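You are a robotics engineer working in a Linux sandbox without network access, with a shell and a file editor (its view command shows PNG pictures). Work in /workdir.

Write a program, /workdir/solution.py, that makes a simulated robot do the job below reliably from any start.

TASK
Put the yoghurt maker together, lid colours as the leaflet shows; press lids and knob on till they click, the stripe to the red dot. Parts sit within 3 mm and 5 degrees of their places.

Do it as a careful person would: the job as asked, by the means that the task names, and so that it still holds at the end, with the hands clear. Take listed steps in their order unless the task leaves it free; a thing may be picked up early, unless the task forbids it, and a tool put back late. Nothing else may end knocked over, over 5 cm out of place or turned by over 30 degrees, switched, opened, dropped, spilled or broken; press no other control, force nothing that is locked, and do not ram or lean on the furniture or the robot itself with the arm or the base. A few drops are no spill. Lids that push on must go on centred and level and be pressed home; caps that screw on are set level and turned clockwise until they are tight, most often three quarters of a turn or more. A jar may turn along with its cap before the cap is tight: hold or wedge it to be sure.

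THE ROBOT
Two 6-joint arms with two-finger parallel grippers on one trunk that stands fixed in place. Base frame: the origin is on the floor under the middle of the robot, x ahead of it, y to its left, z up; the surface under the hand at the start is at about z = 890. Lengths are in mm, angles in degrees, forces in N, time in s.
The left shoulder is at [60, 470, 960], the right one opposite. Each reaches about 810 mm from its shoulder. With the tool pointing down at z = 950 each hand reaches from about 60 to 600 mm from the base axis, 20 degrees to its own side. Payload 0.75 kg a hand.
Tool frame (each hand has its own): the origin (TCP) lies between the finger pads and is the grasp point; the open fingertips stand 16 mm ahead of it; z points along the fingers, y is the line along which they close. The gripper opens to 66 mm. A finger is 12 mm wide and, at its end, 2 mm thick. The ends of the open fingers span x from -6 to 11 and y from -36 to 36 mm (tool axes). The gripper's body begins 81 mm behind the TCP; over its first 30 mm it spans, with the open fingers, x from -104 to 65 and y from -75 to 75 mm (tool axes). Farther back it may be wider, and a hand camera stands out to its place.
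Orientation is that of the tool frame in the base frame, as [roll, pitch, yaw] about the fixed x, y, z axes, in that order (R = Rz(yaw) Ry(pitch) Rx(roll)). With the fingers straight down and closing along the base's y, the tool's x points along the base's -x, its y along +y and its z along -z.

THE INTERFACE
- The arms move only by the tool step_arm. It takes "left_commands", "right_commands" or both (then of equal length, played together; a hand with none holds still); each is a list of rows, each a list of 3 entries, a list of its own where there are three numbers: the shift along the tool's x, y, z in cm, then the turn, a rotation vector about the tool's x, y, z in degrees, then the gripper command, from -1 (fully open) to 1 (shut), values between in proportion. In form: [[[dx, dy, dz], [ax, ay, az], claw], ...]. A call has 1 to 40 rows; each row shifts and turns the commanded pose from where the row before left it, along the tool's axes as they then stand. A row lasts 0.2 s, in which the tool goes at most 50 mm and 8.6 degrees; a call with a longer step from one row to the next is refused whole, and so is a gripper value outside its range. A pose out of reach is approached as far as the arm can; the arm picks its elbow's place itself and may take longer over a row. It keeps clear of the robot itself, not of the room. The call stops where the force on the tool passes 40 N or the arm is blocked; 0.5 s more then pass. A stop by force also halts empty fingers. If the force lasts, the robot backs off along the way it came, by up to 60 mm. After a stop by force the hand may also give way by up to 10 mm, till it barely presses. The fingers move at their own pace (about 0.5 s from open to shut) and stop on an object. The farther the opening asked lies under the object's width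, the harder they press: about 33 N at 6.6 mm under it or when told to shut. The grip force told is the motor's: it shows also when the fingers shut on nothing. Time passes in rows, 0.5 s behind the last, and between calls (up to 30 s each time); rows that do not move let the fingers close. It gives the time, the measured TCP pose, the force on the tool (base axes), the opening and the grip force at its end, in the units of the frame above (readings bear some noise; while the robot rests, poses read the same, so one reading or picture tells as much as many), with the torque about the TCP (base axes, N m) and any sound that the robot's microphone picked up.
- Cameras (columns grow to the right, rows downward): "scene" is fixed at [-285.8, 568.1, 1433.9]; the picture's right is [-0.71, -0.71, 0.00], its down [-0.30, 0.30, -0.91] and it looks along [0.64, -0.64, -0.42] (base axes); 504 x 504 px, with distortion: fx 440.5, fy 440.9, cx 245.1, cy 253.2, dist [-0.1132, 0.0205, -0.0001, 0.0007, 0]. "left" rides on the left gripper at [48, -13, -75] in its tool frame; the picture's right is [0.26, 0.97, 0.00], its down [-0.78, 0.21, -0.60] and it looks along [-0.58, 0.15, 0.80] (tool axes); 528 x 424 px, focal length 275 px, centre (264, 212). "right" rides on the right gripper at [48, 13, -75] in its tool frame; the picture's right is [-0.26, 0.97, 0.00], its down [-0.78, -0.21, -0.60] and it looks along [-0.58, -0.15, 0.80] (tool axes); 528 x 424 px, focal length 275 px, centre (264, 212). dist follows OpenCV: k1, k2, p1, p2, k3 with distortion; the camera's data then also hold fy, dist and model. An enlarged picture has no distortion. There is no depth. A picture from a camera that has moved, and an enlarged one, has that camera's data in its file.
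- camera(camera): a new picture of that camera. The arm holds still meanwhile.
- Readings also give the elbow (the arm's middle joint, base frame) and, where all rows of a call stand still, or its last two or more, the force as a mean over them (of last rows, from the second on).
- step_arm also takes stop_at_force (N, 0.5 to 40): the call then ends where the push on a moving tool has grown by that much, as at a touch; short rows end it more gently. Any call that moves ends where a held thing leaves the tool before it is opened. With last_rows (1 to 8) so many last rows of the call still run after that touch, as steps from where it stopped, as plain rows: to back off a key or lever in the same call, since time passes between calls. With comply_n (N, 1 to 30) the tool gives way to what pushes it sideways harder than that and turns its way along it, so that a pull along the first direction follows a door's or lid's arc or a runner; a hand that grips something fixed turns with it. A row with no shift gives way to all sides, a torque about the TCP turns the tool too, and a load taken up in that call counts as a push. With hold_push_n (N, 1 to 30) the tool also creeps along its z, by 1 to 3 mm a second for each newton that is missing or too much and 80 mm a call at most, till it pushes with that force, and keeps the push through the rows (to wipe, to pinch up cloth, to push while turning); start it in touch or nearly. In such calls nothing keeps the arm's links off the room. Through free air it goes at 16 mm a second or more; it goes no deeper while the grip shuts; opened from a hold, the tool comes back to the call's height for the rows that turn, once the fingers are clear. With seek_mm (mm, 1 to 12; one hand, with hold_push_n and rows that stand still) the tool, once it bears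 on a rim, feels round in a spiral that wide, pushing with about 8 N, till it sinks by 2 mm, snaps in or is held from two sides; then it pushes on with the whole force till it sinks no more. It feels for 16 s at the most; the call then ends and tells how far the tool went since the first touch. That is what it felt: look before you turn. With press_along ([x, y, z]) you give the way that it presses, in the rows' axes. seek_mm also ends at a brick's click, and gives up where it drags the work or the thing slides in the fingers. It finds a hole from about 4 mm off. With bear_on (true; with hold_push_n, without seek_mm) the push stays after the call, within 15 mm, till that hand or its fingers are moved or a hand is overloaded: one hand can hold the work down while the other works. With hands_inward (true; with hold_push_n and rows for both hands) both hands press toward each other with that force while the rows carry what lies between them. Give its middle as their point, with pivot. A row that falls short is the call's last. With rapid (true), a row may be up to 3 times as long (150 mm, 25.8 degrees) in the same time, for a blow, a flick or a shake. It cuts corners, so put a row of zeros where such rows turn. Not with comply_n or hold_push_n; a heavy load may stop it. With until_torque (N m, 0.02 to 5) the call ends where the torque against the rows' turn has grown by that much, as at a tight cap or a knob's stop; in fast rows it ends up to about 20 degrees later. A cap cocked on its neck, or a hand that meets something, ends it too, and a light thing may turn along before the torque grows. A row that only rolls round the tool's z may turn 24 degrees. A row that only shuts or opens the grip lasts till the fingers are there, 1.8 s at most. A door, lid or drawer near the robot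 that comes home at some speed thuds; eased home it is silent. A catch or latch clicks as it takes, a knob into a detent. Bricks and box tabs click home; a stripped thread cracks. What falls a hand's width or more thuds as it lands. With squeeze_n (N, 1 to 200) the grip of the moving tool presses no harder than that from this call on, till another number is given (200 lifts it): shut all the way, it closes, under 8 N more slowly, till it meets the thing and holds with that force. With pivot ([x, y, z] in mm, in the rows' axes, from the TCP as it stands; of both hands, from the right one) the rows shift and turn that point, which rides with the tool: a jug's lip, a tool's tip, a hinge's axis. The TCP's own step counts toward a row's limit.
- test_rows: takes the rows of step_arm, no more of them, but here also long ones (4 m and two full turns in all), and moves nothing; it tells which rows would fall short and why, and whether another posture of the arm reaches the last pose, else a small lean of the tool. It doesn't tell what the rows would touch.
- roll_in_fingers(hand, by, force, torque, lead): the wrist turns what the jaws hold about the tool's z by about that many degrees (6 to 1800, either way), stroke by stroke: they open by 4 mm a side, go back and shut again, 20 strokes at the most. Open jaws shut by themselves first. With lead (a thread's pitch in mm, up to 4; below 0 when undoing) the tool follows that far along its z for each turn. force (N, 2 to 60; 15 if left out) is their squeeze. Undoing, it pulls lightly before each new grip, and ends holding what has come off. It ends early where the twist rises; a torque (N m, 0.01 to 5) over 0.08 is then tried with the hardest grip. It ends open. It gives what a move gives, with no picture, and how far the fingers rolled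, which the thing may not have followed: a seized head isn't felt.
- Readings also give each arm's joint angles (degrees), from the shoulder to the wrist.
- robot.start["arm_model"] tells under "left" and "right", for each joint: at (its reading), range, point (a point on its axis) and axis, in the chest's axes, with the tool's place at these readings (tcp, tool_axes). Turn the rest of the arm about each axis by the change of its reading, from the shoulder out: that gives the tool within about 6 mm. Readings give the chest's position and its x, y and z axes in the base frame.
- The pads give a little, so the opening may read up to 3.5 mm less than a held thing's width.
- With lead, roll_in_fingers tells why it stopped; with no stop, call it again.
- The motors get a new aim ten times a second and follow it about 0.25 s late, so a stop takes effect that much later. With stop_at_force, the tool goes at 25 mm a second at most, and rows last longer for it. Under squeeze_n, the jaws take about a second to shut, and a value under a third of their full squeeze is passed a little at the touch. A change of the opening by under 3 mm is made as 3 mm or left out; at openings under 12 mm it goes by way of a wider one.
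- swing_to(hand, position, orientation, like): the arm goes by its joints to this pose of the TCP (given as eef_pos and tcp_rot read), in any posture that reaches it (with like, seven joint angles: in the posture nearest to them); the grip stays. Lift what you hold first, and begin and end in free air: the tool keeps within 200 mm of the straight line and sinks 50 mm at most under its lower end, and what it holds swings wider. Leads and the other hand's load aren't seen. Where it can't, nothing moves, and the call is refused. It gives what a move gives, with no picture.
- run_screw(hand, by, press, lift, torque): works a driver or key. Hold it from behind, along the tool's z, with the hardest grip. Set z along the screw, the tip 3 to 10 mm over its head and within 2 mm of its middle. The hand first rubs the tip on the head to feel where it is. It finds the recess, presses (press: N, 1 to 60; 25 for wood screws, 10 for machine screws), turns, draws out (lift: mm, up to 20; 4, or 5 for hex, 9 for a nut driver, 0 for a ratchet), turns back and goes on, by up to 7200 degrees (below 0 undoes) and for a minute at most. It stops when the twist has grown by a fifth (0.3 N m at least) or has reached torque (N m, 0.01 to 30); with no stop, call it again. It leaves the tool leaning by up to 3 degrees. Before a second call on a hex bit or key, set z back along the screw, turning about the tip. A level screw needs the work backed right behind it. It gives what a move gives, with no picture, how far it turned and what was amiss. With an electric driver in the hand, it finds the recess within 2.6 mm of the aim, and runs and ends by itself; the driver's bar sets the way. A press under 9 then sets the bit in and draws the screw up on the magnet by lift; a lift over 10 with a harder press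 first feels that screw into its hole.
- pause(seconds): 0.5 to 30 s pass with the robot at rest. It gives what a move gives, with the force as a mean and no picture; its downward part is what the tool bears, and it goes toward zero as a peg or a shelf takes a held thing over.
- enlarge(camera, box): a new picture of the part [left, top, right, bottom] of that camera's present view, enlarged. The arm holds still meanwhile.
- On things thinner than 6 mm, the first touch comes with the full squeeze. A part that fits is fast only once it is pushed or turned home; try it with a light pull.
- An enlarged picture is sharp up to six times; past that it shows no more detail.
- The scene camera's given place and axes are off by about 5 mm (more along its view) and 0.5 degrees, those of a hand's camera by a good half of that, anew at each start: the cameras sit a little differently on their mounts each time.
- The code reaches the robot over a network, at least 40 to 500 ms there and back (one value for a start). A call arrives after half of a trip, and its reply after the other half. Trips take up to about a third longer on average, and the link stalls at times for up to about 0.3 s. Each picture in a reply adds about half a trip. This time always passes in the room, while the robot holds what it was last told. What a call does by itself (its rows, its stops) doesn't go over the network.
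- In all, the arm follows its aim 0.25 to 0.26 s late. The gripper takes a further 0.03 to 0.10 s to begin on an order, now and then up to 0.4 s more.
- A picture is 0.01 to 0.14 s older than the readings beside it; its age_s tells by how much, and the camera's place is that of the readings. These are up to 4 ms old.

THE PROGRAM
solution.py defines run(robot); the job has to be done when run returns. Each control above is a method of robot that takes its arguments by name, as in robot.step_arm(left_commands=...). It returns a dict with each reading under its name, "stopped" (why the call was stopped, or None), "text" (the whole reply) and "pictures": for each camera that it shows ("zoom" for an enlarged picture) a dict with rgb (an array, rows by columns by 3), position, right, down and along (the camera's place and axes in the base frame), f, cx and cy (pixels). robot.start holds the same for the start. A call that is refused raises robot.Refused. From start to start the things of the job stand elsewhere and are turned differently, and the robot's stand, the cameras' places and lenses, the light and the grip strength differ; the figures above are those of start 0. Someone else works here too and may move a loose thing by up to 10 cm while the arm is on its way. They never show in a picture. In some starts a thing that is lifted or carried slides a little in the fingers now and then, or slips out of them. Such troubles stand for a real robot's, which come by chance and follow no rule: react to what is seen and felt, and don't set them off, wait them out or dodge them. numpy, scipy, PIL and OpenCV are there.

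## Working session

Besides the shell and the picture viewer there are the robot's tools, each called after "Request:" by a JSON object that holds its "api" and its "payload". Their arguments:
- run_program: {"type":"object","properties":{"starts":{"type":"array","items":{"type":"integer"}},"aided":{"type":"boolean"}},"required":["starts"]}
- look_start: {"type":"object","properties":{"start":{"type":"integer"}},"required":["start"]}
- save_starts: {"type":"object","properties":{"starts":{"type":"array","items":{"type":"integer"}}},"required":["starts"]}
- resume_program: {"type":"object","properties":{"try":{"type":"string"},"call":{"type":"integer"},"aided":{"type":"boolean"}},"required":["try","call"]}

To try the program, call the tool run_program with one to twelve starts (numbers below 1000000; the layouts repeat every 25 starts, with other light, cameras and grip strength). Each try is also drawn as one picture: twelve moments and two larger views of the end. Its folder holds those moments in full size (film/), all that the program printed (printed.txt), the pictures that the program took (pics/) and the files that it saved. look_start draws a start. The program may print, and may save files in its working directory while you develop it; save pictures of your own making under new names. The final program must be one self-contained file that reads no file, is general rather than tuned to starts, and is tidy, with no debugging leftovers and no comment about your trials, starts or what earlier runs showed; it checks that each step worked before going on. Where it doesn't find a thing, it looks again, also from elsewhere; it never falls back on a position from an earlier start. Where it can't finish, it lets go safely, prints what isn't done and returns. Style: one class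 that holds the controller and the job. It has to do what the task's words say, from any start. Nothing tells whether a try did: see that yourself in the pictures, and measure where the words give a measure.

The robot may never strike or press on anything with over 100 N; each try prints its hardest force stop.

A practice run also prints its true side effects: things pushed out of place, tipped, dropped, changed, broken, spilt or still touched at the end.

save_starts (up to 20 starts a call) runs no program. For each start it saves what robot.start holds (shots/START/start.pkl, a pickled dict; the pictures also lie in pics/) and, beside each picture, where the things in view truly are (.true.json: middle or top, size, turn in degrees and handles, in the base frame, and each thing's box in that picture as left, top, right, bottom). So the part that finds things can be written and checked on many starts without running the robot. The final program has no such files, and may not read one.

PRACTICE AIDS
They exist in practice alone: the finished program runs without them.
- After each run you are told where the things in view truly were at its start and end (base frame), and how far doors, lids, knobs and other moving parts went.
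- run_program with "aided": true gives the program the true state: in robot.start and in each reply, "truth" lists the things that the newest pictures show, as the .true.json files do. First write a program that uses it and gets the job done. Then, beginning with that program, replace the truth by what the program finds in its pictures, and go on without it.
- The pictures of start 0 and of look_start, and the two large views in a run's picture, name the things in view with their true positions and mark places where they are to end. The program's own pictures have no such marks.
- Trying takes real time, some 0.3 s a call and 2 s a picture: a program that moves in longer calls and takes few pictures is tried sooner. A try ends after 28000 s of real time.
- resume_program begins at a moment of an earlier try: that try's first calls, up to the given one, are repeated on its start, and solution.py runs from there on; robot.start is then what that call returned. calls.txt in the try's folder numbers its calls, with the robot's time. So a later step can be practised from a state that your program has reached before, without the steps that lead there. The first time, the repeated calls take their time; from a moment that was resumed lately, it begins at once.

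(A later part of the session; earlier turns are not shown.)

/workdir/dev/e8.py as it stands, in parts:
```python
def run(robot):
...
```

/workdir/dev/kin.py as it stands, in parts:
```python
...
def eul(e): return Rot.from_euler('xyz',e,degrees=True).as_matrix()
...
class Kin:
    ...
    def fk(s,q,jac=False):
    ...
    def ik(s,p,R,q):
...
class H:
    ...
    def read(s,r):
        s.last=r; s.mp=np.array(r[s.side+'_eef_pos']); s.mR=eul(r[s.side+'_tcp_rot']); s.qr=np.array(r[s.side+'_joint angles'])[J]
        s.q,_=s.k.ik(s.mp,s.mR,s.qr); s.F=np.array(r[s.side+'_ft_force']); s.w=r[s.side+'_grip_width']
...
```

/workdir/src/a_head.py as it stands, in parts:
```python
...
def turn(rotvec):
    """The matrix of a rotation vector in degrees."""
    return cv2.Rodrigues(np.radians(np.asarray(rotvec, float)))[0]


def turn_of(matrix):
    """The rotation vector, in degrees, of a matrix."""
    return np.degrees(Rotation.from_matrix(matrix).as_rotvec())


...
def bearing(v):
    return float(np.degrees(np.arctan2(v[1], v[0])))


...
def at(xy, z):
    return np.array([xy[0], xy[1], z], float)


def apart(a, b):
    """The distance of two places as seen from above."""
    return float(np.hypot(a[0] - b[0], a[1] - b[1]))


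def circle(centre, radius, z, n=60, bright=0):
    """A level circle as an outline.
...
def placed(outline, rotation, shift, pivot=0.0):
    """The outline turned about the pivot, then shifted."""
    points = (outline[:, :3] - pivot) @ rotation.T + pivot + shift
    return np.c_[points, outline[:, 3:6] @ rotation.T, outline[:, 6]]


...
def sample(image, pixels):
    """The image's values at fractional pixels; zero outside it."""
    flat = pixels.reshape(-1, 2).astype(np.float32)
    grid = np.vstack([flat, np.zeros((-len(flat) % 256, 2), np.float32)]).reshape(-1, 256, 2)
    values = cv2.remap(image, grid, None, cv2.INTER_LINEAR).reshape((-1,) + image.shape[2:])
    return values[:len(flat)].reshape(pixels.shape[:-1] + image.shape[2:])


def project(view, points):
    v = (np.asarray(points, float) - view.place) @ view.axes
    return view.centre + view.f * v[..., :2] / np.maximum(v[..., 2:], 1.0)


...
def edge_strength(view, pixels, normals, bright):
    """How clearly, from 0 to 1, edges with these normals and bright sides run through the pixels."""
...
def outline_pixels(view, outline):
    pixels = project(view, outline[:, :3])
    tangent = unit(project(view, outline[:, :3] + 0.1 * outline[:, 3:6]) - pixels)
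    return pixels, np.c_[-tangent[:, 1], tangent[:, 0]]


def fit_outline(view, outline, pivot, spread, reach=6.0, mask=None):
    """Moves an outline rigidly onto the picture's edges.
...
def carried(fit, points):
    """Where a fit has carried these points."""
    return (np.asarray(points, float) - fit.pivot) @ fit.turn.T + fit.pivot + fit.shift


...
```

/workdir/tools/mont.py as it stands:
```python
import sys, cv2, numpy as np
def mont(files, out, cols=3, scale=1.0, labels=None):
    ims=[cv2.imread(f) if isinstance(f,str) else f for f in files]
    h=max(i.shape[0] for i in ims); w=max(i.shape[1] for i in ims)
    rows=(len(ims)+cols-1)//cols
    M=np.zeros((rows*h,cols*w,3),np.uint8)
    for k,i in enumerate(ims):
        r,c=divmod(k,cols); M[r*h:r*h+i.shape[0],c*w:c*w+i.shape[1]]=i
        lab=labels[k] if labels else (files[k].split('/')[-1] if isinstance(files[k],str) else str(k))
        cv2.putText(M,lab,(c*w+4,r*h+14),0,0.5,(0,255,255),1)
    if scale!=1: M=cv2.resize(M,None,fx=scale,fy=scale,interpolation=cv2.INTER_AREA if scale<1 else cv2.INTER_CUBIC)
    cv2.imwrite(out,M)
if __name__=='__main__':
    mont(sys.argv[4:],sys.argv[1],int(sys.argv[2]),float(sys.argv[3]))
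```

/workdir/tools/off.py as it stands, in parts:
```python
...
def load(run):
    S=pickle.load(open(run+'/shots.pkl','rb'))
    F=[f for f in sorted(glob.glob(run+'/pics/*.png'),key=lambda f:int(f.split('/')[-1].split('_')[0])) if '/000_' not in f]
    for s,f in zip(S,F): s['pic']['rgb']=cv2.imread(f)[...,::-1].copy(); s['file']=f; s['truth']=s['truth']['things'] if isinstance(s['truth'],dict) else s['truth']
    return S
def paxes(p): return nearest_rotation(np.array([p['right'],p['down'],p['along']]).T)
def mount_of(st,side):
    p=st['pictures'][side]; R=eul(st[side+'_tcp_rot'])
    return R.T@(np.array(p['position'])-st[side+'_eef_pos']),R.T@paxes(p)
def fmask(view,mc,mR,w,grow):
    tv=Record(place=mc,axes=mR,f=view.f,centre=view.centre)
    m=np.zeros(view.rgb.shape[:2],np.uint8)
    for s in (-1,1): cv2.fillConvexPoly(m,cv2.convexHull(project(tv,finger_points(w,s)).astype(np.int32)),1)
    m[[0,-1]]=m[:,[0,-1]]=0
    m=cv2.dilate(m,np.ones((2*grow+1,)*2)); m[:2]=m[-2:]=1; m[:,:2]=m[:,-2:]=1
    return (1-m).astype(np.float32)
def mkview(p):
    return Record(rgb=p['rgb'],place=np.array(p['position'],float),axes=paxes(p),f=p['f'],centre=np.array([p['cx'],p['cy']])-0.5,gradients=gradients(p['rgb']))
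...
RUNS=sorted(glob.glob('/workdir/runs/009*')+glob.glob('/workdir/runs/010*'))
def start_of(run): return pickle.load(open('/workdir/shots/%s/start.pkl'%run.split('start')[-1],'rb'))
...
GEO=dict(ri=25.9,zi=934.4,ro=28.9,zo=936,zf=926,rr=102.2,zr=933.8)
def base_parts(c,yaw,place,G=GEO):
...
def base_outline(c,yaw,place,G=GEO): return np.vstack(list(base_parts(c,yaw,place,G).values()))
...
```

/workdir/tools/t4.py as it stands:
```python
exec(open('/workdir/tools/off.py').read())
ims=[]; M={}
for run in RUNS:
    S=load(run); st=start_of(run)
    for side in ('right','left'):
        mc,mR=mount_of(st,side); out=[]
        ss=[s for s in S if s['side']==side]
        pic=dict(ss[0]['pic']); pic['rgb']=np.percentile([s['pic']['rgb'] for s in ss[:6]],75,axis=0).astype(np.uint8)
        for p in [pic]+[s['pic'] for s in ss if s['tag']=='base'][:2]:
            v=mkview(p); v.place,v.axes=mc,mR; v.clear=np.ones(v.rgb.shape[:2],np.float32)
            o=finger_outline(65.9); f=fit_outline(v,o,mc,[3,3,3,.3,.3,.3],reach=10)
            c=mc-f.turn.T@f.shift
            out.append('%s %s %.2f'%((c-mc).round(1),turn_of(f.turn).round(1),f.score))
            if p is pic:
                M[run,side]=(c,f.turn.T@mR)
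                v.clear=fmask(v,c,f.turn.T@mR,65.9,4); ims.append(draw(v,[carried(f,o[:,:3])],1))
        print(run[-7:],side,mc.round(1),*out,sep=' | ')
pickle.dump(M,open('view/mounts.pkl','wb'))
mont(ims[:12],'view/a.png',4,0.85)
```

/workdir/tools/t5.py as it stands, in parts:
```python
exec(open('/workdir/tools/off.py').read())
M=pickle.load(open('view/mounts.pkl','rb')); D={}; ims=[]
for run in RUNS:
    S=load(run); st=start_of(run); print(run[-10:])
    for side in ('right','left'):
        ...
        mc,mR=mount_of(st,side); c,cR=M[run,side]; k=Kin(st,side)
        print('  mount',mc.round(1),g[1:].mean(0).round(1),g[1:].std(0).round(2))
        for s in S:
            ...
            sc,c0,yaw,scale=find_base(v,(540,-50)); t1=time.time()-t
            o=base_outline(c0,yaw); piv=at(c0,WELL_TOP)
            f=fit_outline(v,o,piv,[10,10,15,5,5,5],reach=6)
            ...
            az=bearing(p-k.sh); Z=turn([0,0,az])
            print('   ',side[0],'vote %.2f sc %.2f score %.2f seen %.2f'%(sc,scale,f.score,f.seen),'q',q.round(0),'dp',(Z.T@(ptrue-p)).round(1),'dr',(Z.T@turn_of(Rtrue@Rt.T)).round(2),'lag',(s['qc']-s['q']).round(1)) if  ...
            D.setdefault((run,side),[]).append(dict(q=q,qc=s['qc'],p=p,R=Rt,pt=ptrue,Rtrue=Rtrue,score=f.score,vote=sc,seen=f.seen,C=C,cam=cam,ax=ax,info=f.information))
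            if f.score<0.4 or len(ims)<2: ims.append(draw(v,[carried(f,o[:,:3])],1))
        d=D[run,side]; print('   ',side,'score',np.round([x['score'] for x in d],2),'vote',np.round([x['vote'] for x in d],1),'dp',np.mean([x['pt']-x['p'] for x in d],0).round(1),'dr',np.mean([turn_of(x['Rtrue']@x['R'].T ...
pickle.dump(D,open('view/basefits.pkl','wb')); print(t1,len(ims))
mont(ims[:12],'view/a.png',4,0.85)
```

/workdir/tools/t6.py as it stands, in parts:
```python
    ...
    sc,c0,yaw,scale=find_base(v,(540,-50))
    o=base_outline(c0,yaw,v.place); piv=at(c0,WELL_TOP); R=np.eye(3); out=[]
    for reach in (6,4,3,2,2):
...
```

View /workdir/view/a.png

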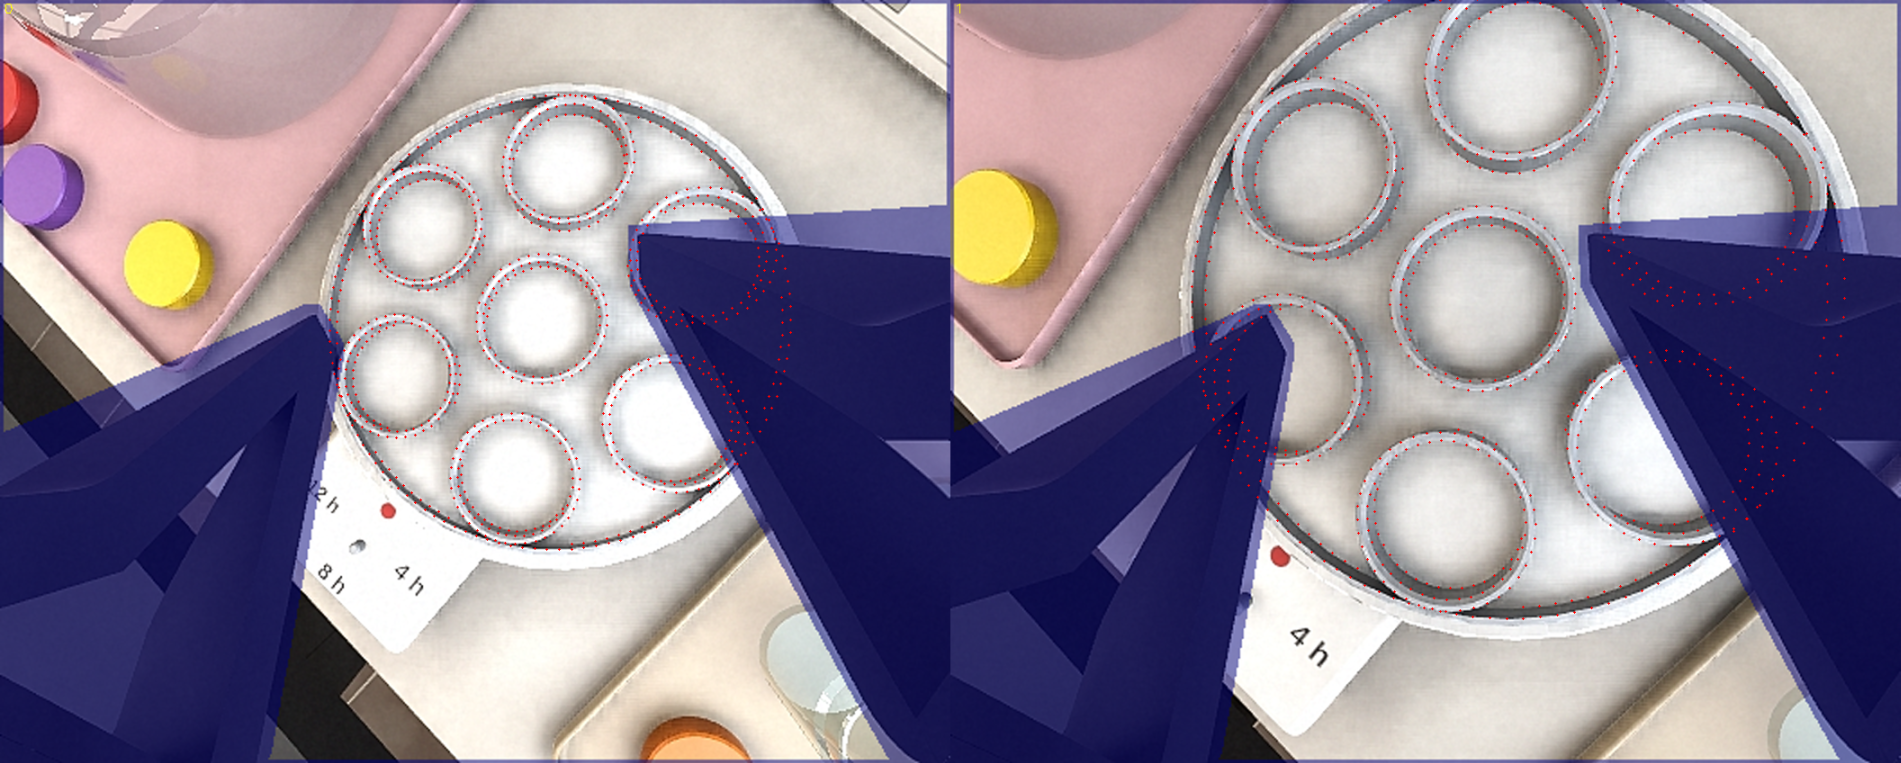

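```bash
cd /workdir && python3 - <<'EOF'
s=open('tools/off.py').read()
s=s.replace('''def mount_of(st,side):
    p=st['pictures'][side]; R=eul(st[side+'_tcp_rot'])
    return R.T@(np.array(p['position'])-st[side+'_eef_pos']),R.T@paxes(p)''','''def mount_of(st,side):
    p=st['pictures'][side]; R=eul(st[side+'_tcp_rot'])
    return np.array([48.3,12.8 if side=='right' else -12.8,-74.9]),R.T@paxes(p)''')
open('tools/off.py','w').write(s)
s=open('tools/t5.py').read()
s=s.replace('base_outline(c0,yaw)','base_outline(c0,yaw,v.place)').replace("        print('  mount'","        0 and print('  mount'").replace('RUNS[:3]','RUNS[:0]').replace("; print(run[-10:])","")
s=s.replace("info=f.information))","info=f.information,view=v if f.score>0.5 and side=='right' and len(D)<9 else None,c0=carried(f,piv),fit=f,yaw=yaw,piv=piv))")
s=s.replace("print('   ',side,'score'","print(run[-7:],side,'score'")
open('tools/t5.py','w').write(s)
EOF
python3 tools/t4.py >/dev/null; python3 tools/t5.py
cat > tools/t7.py <<'EOF'
exec(open('/workdir/tools/off.py').read())
D=pickle.load(open('view/basefits.pkl','rb'))
V=[x for d in D.values() for x in d if x['view'] is not None]; print(len(V))
def score(G,key):
    t=[]
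    for x in V:
        v=x['view']; f=x['fit']; o=placed(base_parts(x['piv'][:2],x['yaw'],v.place,G)[key],f.turn,f.shift,f.pivot)
        u,n=outline_pixels(v,o); m=sample(v.clear,u); t.append(((edge_strength(v,u,n,o[:,6])*m).sum(),m.sum()))
    t=np.sum(t,0); return t[0]/t[1]
for key,r,z in (('in','ri','zi'),('out','ro','zo'),('fin','ri','zf'),('fout','ro','zf'),('rim','rr','zr'),('frim','rr','zf')):
    best=max((score({**GEO,r:GEO[r]+a,z:GEO[z]+b},key),GEO[r]+a,GEO[z]+b) for a in np.arange(-.8,.81,.2) for b in np.arange(-1.6,1.61,.4))
    print(key,round(score(GEO,key),3),np.round(best,3))
EOF
python3 tools/t7.py
```

```text
_start1 right score [0.65 0.64 0.65 0.63 0.63 0.6  0.65] vote [3.9 3.7 3.8 3.2 3.1 3.5 3.7] dp [-2.8  5.6  3.4] dr [ 2.4  0.5 -2.6]
_start1 left score [0.62 0.64 0.62] vote [4.3 3.9 4. ] dp [-0.8 -3.  -1.7] dr [ 1.6 -2.4 -1.7]
start10 right score [0.6  0.61 0.62 0.59 0.62 0.56 0.61] vote [4.3 4.1 3.9 3.7 3.1 3.9 4.1] dp [ 2.9  0.2 -0. ] dr [-0.   0.7  0.7]
start10 left score [0.61 0.61 0.59] vote [4.6 4.2 3.6] dp [ 8.5  7.2 -4. ] dr [-0.7  4.4  0.3]
_start5 right score [0.59 0.59 0.61 0.58 0.59 0.56 0.59] vote [4.6 4.2 4.  3.6 3.4 3.9 4.3] dp [-1.4  5.1 -2.9] dr [-1.5 -1.  -0.3]
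_start5 left score [0.57 0.57 0.58] vote [4.6 4.1 3.8] dp [ 0.6 -1.1 -0.7] dr [-0.8  0.9  0.1]
_start8 right score [0.56 0.57 0.58 0.56 0.6  0.56 0.58] vote [4.5 4.  3.8 3.6 3.1 4.  4.1] dp [ 3.4 -4.   1.4] dr [ 1.1  2.1 -0.6]
_start8 left score [0.64 0.63 0.64] vote [4.3 3.7 3.6] dp [-2.  -5.2  1.1] dr [-1.3  0.1  1.4]
start11 right score [0.55 0.57 0.6  0.56 0.57 0.53 0.58] vote [4.4 4.2 4.  3.8 3.4 3.7 4.1] dp [-0.4  7.8 -2.2] dr [-3.  -1.8  1.5]
start11 left score [0.59 0.61 0.6 ] vote [4.  3.4 3.4] dp [-2.1 -2.1  7.1] dr [-2.4 -1.8  1. ]
start12 right score [0.62 0.63 0.63 0.29 0.09 0.6  0.64] vote [4.5 2.2 2.7 1.8 1.  3.7 2.2] dp [27.5 28.6  2.2] dr [ 0.5 -1.8  3.1]
start12 left score [0.62 0.26 0.16] vote [2.8 1.9 1.6] dp [27.8 37.7 -7. ] dr [ 0.6 -3.5 -5.2]
start14 right score [0.59 0.6  0.61 0.59 0.62 0.56 0.58] vote [4.5 4.4 3.8 3.6 3.3 4.  4.2] dp [-2.6  9.1 -2.1] dr [-4.  -5.5  3.9]
start14 left score [0.62 0.63 0.6 ] vote [4.4 4.  3.8] dp [-1.5 -4.  -5.7] dr [ 3.  -1.7 -3.5]
start16 right score [0.59 0.57 0.6  0.58 0.59 0.56 0.58] vote [4.2 3.8 3.7 3.3 3.1 3.7 3.9] dp [0.8 2.6 1.6] dr [-0.7 -1.6  2.4]
start16 left score [0.59 0.6  0.59] vote [4.3 3.8 3.6] dp [ 1.6 -2.2 -2.1] dr [ 2.1 -1.7 -1.7]
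start17 right score [0.6  0.62 0.62 0.6  0.62 0.57 0.62] vote [4.2 4.1 3.9 3.6 3.4 3.8 4.1] dp [ 0.6  1.6 -0.1] dr [-0.1 -0.6 -0. ]
start17 left score [0.62 0.63 0.63] vote [4.5 4.2 3.8] dp [5.5 3.8 1.1] dr [-1.6  2.9  1.2]
start18 right score [0.61 0.6  0.6  0.59 0.61 0.58 0.59] vote [4.7 4.3 4.  3.8 3.1 4.  4.2] dp [ 1.2  1.7 -6.1] dr [-3.5 -1.6  3.1]
start18 left score [0.62 0.62 0.62] vote [4.3 3.8 3.8] dp [6.4 5.3 4.6] dr [-2.7  0.8  1.7]
_start2 right score [0.59 0.59 0.6  0.6  0.59 0.56 0.59] vote [4.3 4.  4.  3.4 3.1 3.7 4. ] dp [ 1.   1.  -0.2] dr [ 0.3  0.9 -1.6]
_start2 left score [0.61 0.61 0.61] vote [4.3 3.8 3.7] dp [3.4 0.7 5.6] dr [-4.3  4.1  3.5]
_start7 right score [0.62 0.61 0.64 0.62 0.64 0.58 0.61] vote [4.4 4.1 4.  3.5 3.5 3.8 4.2] dp [-2.8  8.7 -3.3] dr [-1.7 -1.  -1.7]
_start7 left score [0.58 0.58 0.59] vote [4.3 3.9 4. ] dp [5.7 6.9 8.1] dr [-3.7  2.   2.5]
0.08984923362731934 6
28
in 0.668 [  0.675  26.1   934.4  ]
out 0.595 [  0.596  28.7   936.   ]
fin 0.402 [  0.429  25.1   927.2  ]
fout 0.467 [  0.471  29.1   927.2  ]
rim 0.718 [  0.722 102.4   933.4  ]
frim 0.694 [  0.713 101.6   927.2  ]
```

```bash
cd /workdir && cat > tools/t8.py <<'EOF'
exec(open('/workdir/tools/off.py').read())
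D=pickle.load(open('view/basefits.pkl','rb'))
for (run,side),d in D.items():
    if 'start12' in run or side=='left': continue
    k=Kin(start_of(run),side); C=at(d[0]['C'],0)
    def res(x,raw=False):
        r=[]; Z=turn([0,0,x[8]])
        for o in d:
            p,R=k.fk(o['q']+x[:6]); pt=Z@(o['pt']-C)+C+[x[6],x[7],0]; A=turn([0,0,bearing(p-k.sh)])
            r.append(np.r_[A.T@(pt-p),A.T@turn_of(Z@o['Rtrue']@R.T)])
        r=np.array(r)
        return r if raw else np.r_[(r/[.5,.5,.5,.2,.2,.2]).ravel(),x[:6]/2,x[6:8]/0.7,x[8]/0.4]
    x=least_squares(res,np.zeros(9)).x; r=res(x,True)
    print(run[-7:],x.round(2),'rms',np.sqrt((r**2).mean(0)).round(2))
    if run in RUNS[:3]:
        for o,e in zip(d,r): print('     ',e.round(2),'lag',(o['qc']-o['q']).round(1),o['q'].round(0))
EOF
python3 tools/t8.py
```

```text
_start1 [ 0.44 -0.58  1.03  0.71 -2.13  2.47  0.24 -0.    0.6 ] rms [0.27 0.35 0.13 0.06 0.11 0.03]
      [ 0.58  0.51  0.21 -0.09  0.26  0.02] lag [-0.1  0.2 -0.2  0.6  0.2 -0.4] [ 43.  25.  63.   9.  55. 165.]
      [-0.1   0.05  0.01  0.09 -0.04 -0.04] lag [-0.2  0.2  0.3  0.6 -0.  -0.3] [ 44.  29.  67.   9.  50. 164.]
      [ 0.04 -0.71  0.13 -0.01 -0.07  0.03] lag [-0.3  0.5  0.5  0.4 -0.7 -0.5] [ 40.  30.  68.  11.  45. 163.]
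      [ 0.07  0.22 -0.02  0.02  0.04 -0.02] lag [-0.1 -0.1 -0.6  0.5  0.1 -0.2] [ 48.  30.  69.  11.  44. 162.]
      [-0.31  0.16 -0.21 -0.09 -0.05 -0.  ] lag [-0.1 -2.1 -0.1  0.1 -0.1  0.3] [ 44.  27.  67.   5.  62. 166.]
      [-0.18 -0.13 -0.12 -0.01 -0.04 -0.01] lag [-0.1  0.2 -0.1  0.5 -0.8 -0.4] [ 43.  33.  64.  14.  40. 160.]
      [-0.11 -0.01  0.07 -0.   -0.08 -0.07] lag [ 0.1 -2.6  1.2  0.5 -0.4 -0.2] [ 44.  30.  66.   8.  51. 164.]
start10 [-0.55  1.17 -2.28  1.36  1.92 -1.65 -0.81 -0.73  0.45] rms [0.66 0.4  0.5  0.04 0.14 0.03]
      [ 1.5   0.65  0.22 -0.08  0.3   0.04] lag [ 0.1  0.4 -0.6  0.3 -0.1 -0.1] [ 34.  36.  44.   8.  63. 166.]
      [ 0.04  0.09 -0.2  -0.01  0.02 -0.03] lag [ 0.1  0.   0.4  0.2 -0.2 -0.2] [ 34.  41.  47.   8.  58. 166.]
      [-0.13 -0.24  0.31  0.03  0.09  0.01] lag [-0.3 -0.7  0.6  0.7 -0.4 -0.4] [ 30.  41.  49.   9.  53. 165.]
      [-0.35 -0.51  0.04 -0.02  0.01 -0.01] lag [ 0.  -1.   0.5  0.4 -0.3 -0.4] [ 38.  41.  49.   9.  53. 165.]
      [-0.53  0.48 -0.9  -0.04 -0.05  0.03] lag [-0.2 -2.4  0.   0.   0.1 -0.1] [ 35.  38.  49.   5.  69. 168.]
      [ 0.43 -0.36  0.85 -0.03  0.16 -0.04] lag [-0.  -0.4  0.4  0.2 -0.8 -0.3] [ 34.  45.  43.  12.  48. 163.]
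      [-0.42 -0.05  0.03  0.01 -0.03 -0.01] lag [ 0.3 -2.  -0.2  0.   0.   0.1] [ 34.  40.  48.   8.  58. 166.]
_start5 [ 0.92  0.78 -1.05 -2.15  0.42  0.59 -0.26 -0.48  0.62] rms [0.38 0.45 0.36 0.18 0.08 0.05]
      [0.63 0.75 0.14 0.05 0.14 0.06] lag [-0.  -0.5  0.7  0.6 -0.6 -0. ] [ 41.  37.  43.   8.  63. 166.]
      [-0.12 -0.23 -0.12  0.09 -0.02 -0.05] lag [-0.1 -0.4  1.4  0.7 -1.1 -0.7] [ 41.  41.  47.   8.  59. 166.]
      [ 0.19 -0.64  0.48  0.14  0.01  0.04] lag [-0.4 -0.1  1.2  0.8 -1.1 -0.6] [ 37.  41.  49.   9.  53. 165.]
      [-0.23 -0.33 -0.47  0.04  0.08 -0.05] lag [ 0.1 -1.1  0.1  0.7 -0.7 -0.4] [ 45.  41.  49.   9.  53. 165.]
      [-0.41  0.52 -0.46 -0.16 -0.04 -0.06] lag [-0.3 -2.6  0.7  0.5 -0.8 -0.2] [ 42.  38.  48.   5.  70. 168.]
      [ 0.51  0.15  0.46 -0.4   0.1  -0.02] lag [-0.1 -0.9  1.5  0.4 -1.1 -0. ] [ 40.  45.  42.  12.  48. 163.]
      [-0.29 -0.09  0.11  0.08 -0.05 -0.03] lag [ 0.1 -2.5  0.9  0.1 -0.2  0.1] [ 41.  41.  47.   8.  58. 166.]
_start8 [-1.14  0.39 -1.05  2.37  1.66 -0.29 -0.23 -0.08 -0.27] rms [0.46 0.16 0.25 0.1  0.1  0.04]
start11 [ 1.43  1.33 -2.19 -3.63  1.31  0.27 -0.37 -0.41  0.19] rms [0.5  0.31 0.41 0.14 0.12 0.04]
start14 [ 1.75  0.38 -0.1  -4.14 -1.35 -4.27  0.02 -0.48  1.26] rms [0.38 0.62 0.47 0.08 0.09 0.07]
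start16 [ 0.1   0.08 -0.2   0.22 -0.47 -2.9  -0.22 -0.17 -0.01] rms [0.37 0.37 0.37 0.14 0.14 0.03]
start17 [ 0.07  0.04  0.1   0.04 -0.5  -0.71 -0.11 -0.28  0.58] rms [0.55 0.5  0.44 0.09 0.13 0.07]
start18 [ 0.47  1.67 -2.53 -1.92  2.35 -3.13 -0.71 -0.77  0.18] rms [0.61 0.44 0.44 0.07 0.09 0.05]
_start2 [-0.1   0.43 -0.74  0.21  0.55  1.09 -0.08 -0.35  0.69] rms [0.6  0.42 0.32 0.05 0.17 0.08]
_start7 [ 1.76  1.08 -1.46 -4.22  0.46  4.11 -0.26 -0.5   0.48] rms [0.51 0.38 0.43 0.2  0.15 0.05]
```

```bash
cd /workdir && cat >> tools/off.py <<'EOF'
def calibrated(run):
    """all shots of a run as views with calibrated poses in the true frame"""
    M=pickle.load(open('/workdir/view/mounts.pkl','rb')); D=pickle.load(open('/workdir/view/basefits.pkl','rb'))
    S=load(run); st=start_of(run); V=[]
    for side in ('right','left'):
        k=Kin(st,side); mc,mR=mount_of(st,side); c,cR=M[run,side]
        d=[o for o in D[run,side] if o['score']>0.5 and np.linalg.norm(o['pt']-o['p'])<25]
        def res(x):
            r=[]
            for o in d:
                C=at(o['C'],0); Z=turn([0,0,x[8]]); p,R=k.fk(o['q']+x[:6]); r+=list((Z@(o['pt']-C)+C+[x[6],x[7],0]-p)/.5)+list(turn_of(Z@o['Rtrue']@R.T)/.2)
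            return np.r_[r,x[:6]/2,x[6:8]/0.5,x[8]/0.4]
        x=least_squares(res,np.zeros(9)).x
        for s in S:
            if s['side']!=side: continue
            v=mkview(s['pic']); Rt=v.axes@mR.T; q,_=k.ik(v.place-Rt@mc,Rt,s['q']); p,Rt=k.fk(q+x[:6])
            v.place=p+Rt@c; v.axes=Rt@cR; v.clear=fmask(v,c,cR,s['w'],4); v.tag=s['tag']; v.side=side; v.truth=s['truth']; v.run=run; V.append(v)
    return V
def rz(items,rs,zs,bright,n=48):
    """items: (view, centre[3] where z is an offset)"""
    Mp=np.zeros((len(zs),len(rs))); N=Mp+1e-9
    for v,c in items:
        o=np.vstack([circle(c,r,z+c[2],n,bright) for z in zs for r in rs]); u,nn=outline_pixels(v,o); m=sample(v.clear,u)
        Mp+=(edge_strength(v,u,nn,o[:,6])*m).reshape(len(zs),len(rs),n).sum(2); N+=m.reshape(len(zs),len(rs),n).sum(2)
    return Mp/N
def rzimg(Mp,rs,zs,w=560,h=700):
    from scipy import ndimage as ni
    im=cv2.applyColorMap((255*(Mp-Mp.min())/(Mp.max()-Mp.min())).astype(np.uint8),cv2.COLORMAP_TURBO)[::-1]
    im=cv2.resize(im,(w,h),interpolation=cv2.INTER_NEAREST)
    pk=np.argwhere((Mp==ni.maximum_filter(Mp,7))&(Mp>np.percentile(Mp,70)))
    for i,j in sorted(pk.tolist(),key=lambda p:-Mp[p[0],p[1]])[:8]:
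        cv2.putText(im,'%.1f,%.1f:%.2f'%(rs[j],zs[i],Mp[i,j]),(min(w-130,int(j*w/len(rs))),max(12,h-int(i*h/len(zs)))),0,0.45,(255,255,255),1)
    return im
EOF
cat > tools/t9.py <<'EOF'
exec(open('/workdir/tools/off.py').read())
items=[]; ims=[]
for run in RUNS:
    if 'start12' in run: continue
    for v in calibrated(run):
        if v.side!='right' or v.tag not in('survey','jar'): continue
        for t in v.truth:
            if t['name']=='yoghurt jar' and t['foot_top_z'][0]==894:
                c=t['centre']; o=circle(c,22,962); u,_=outline_pixels(v,o)
                if sample(v.clear,u).mean()<0.9 or apart(c,v.place)>110: continue
                f=fit_outline(v,np.vstack([circle(c,20.8,962),circle(c,23,960.5)]),at(c,962),[2,2,1,0,0,0],reach=3)
                items.append((v,np.r_[np.array(c[:2])+f.shift[:2],0]))
                if v.tag=='jar':
                    p=project(v,at(c,950)).astype(int); ims.append(cv2.resize(cv2.getRectSubPix(v.rgb[...,::-1].copy(),(150,150),(float(p[0]),float(p[1]))),None,fx=2,fy=2,interpolation=cv2.INTER_CUBIC))
print(len(items),np.std([i[1][:2]-[t['centre'][:2] for t in i[0].truth if apart(t['centre'],i[1])<10][0] for i in items],0))
rs=np.arange(17,29,.25); zs=np.arange(888,970,1.)
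mont([rzimg(rz(items,rs,zs,b),rs,zs) for b in (0,1,-1)],'view/a.png',3,1)
mont(ims[:18],'view/b.png',6,1)
EOF
python3 tools/t9.py
```

```text
76 [2.72263607 1.58701796]
```

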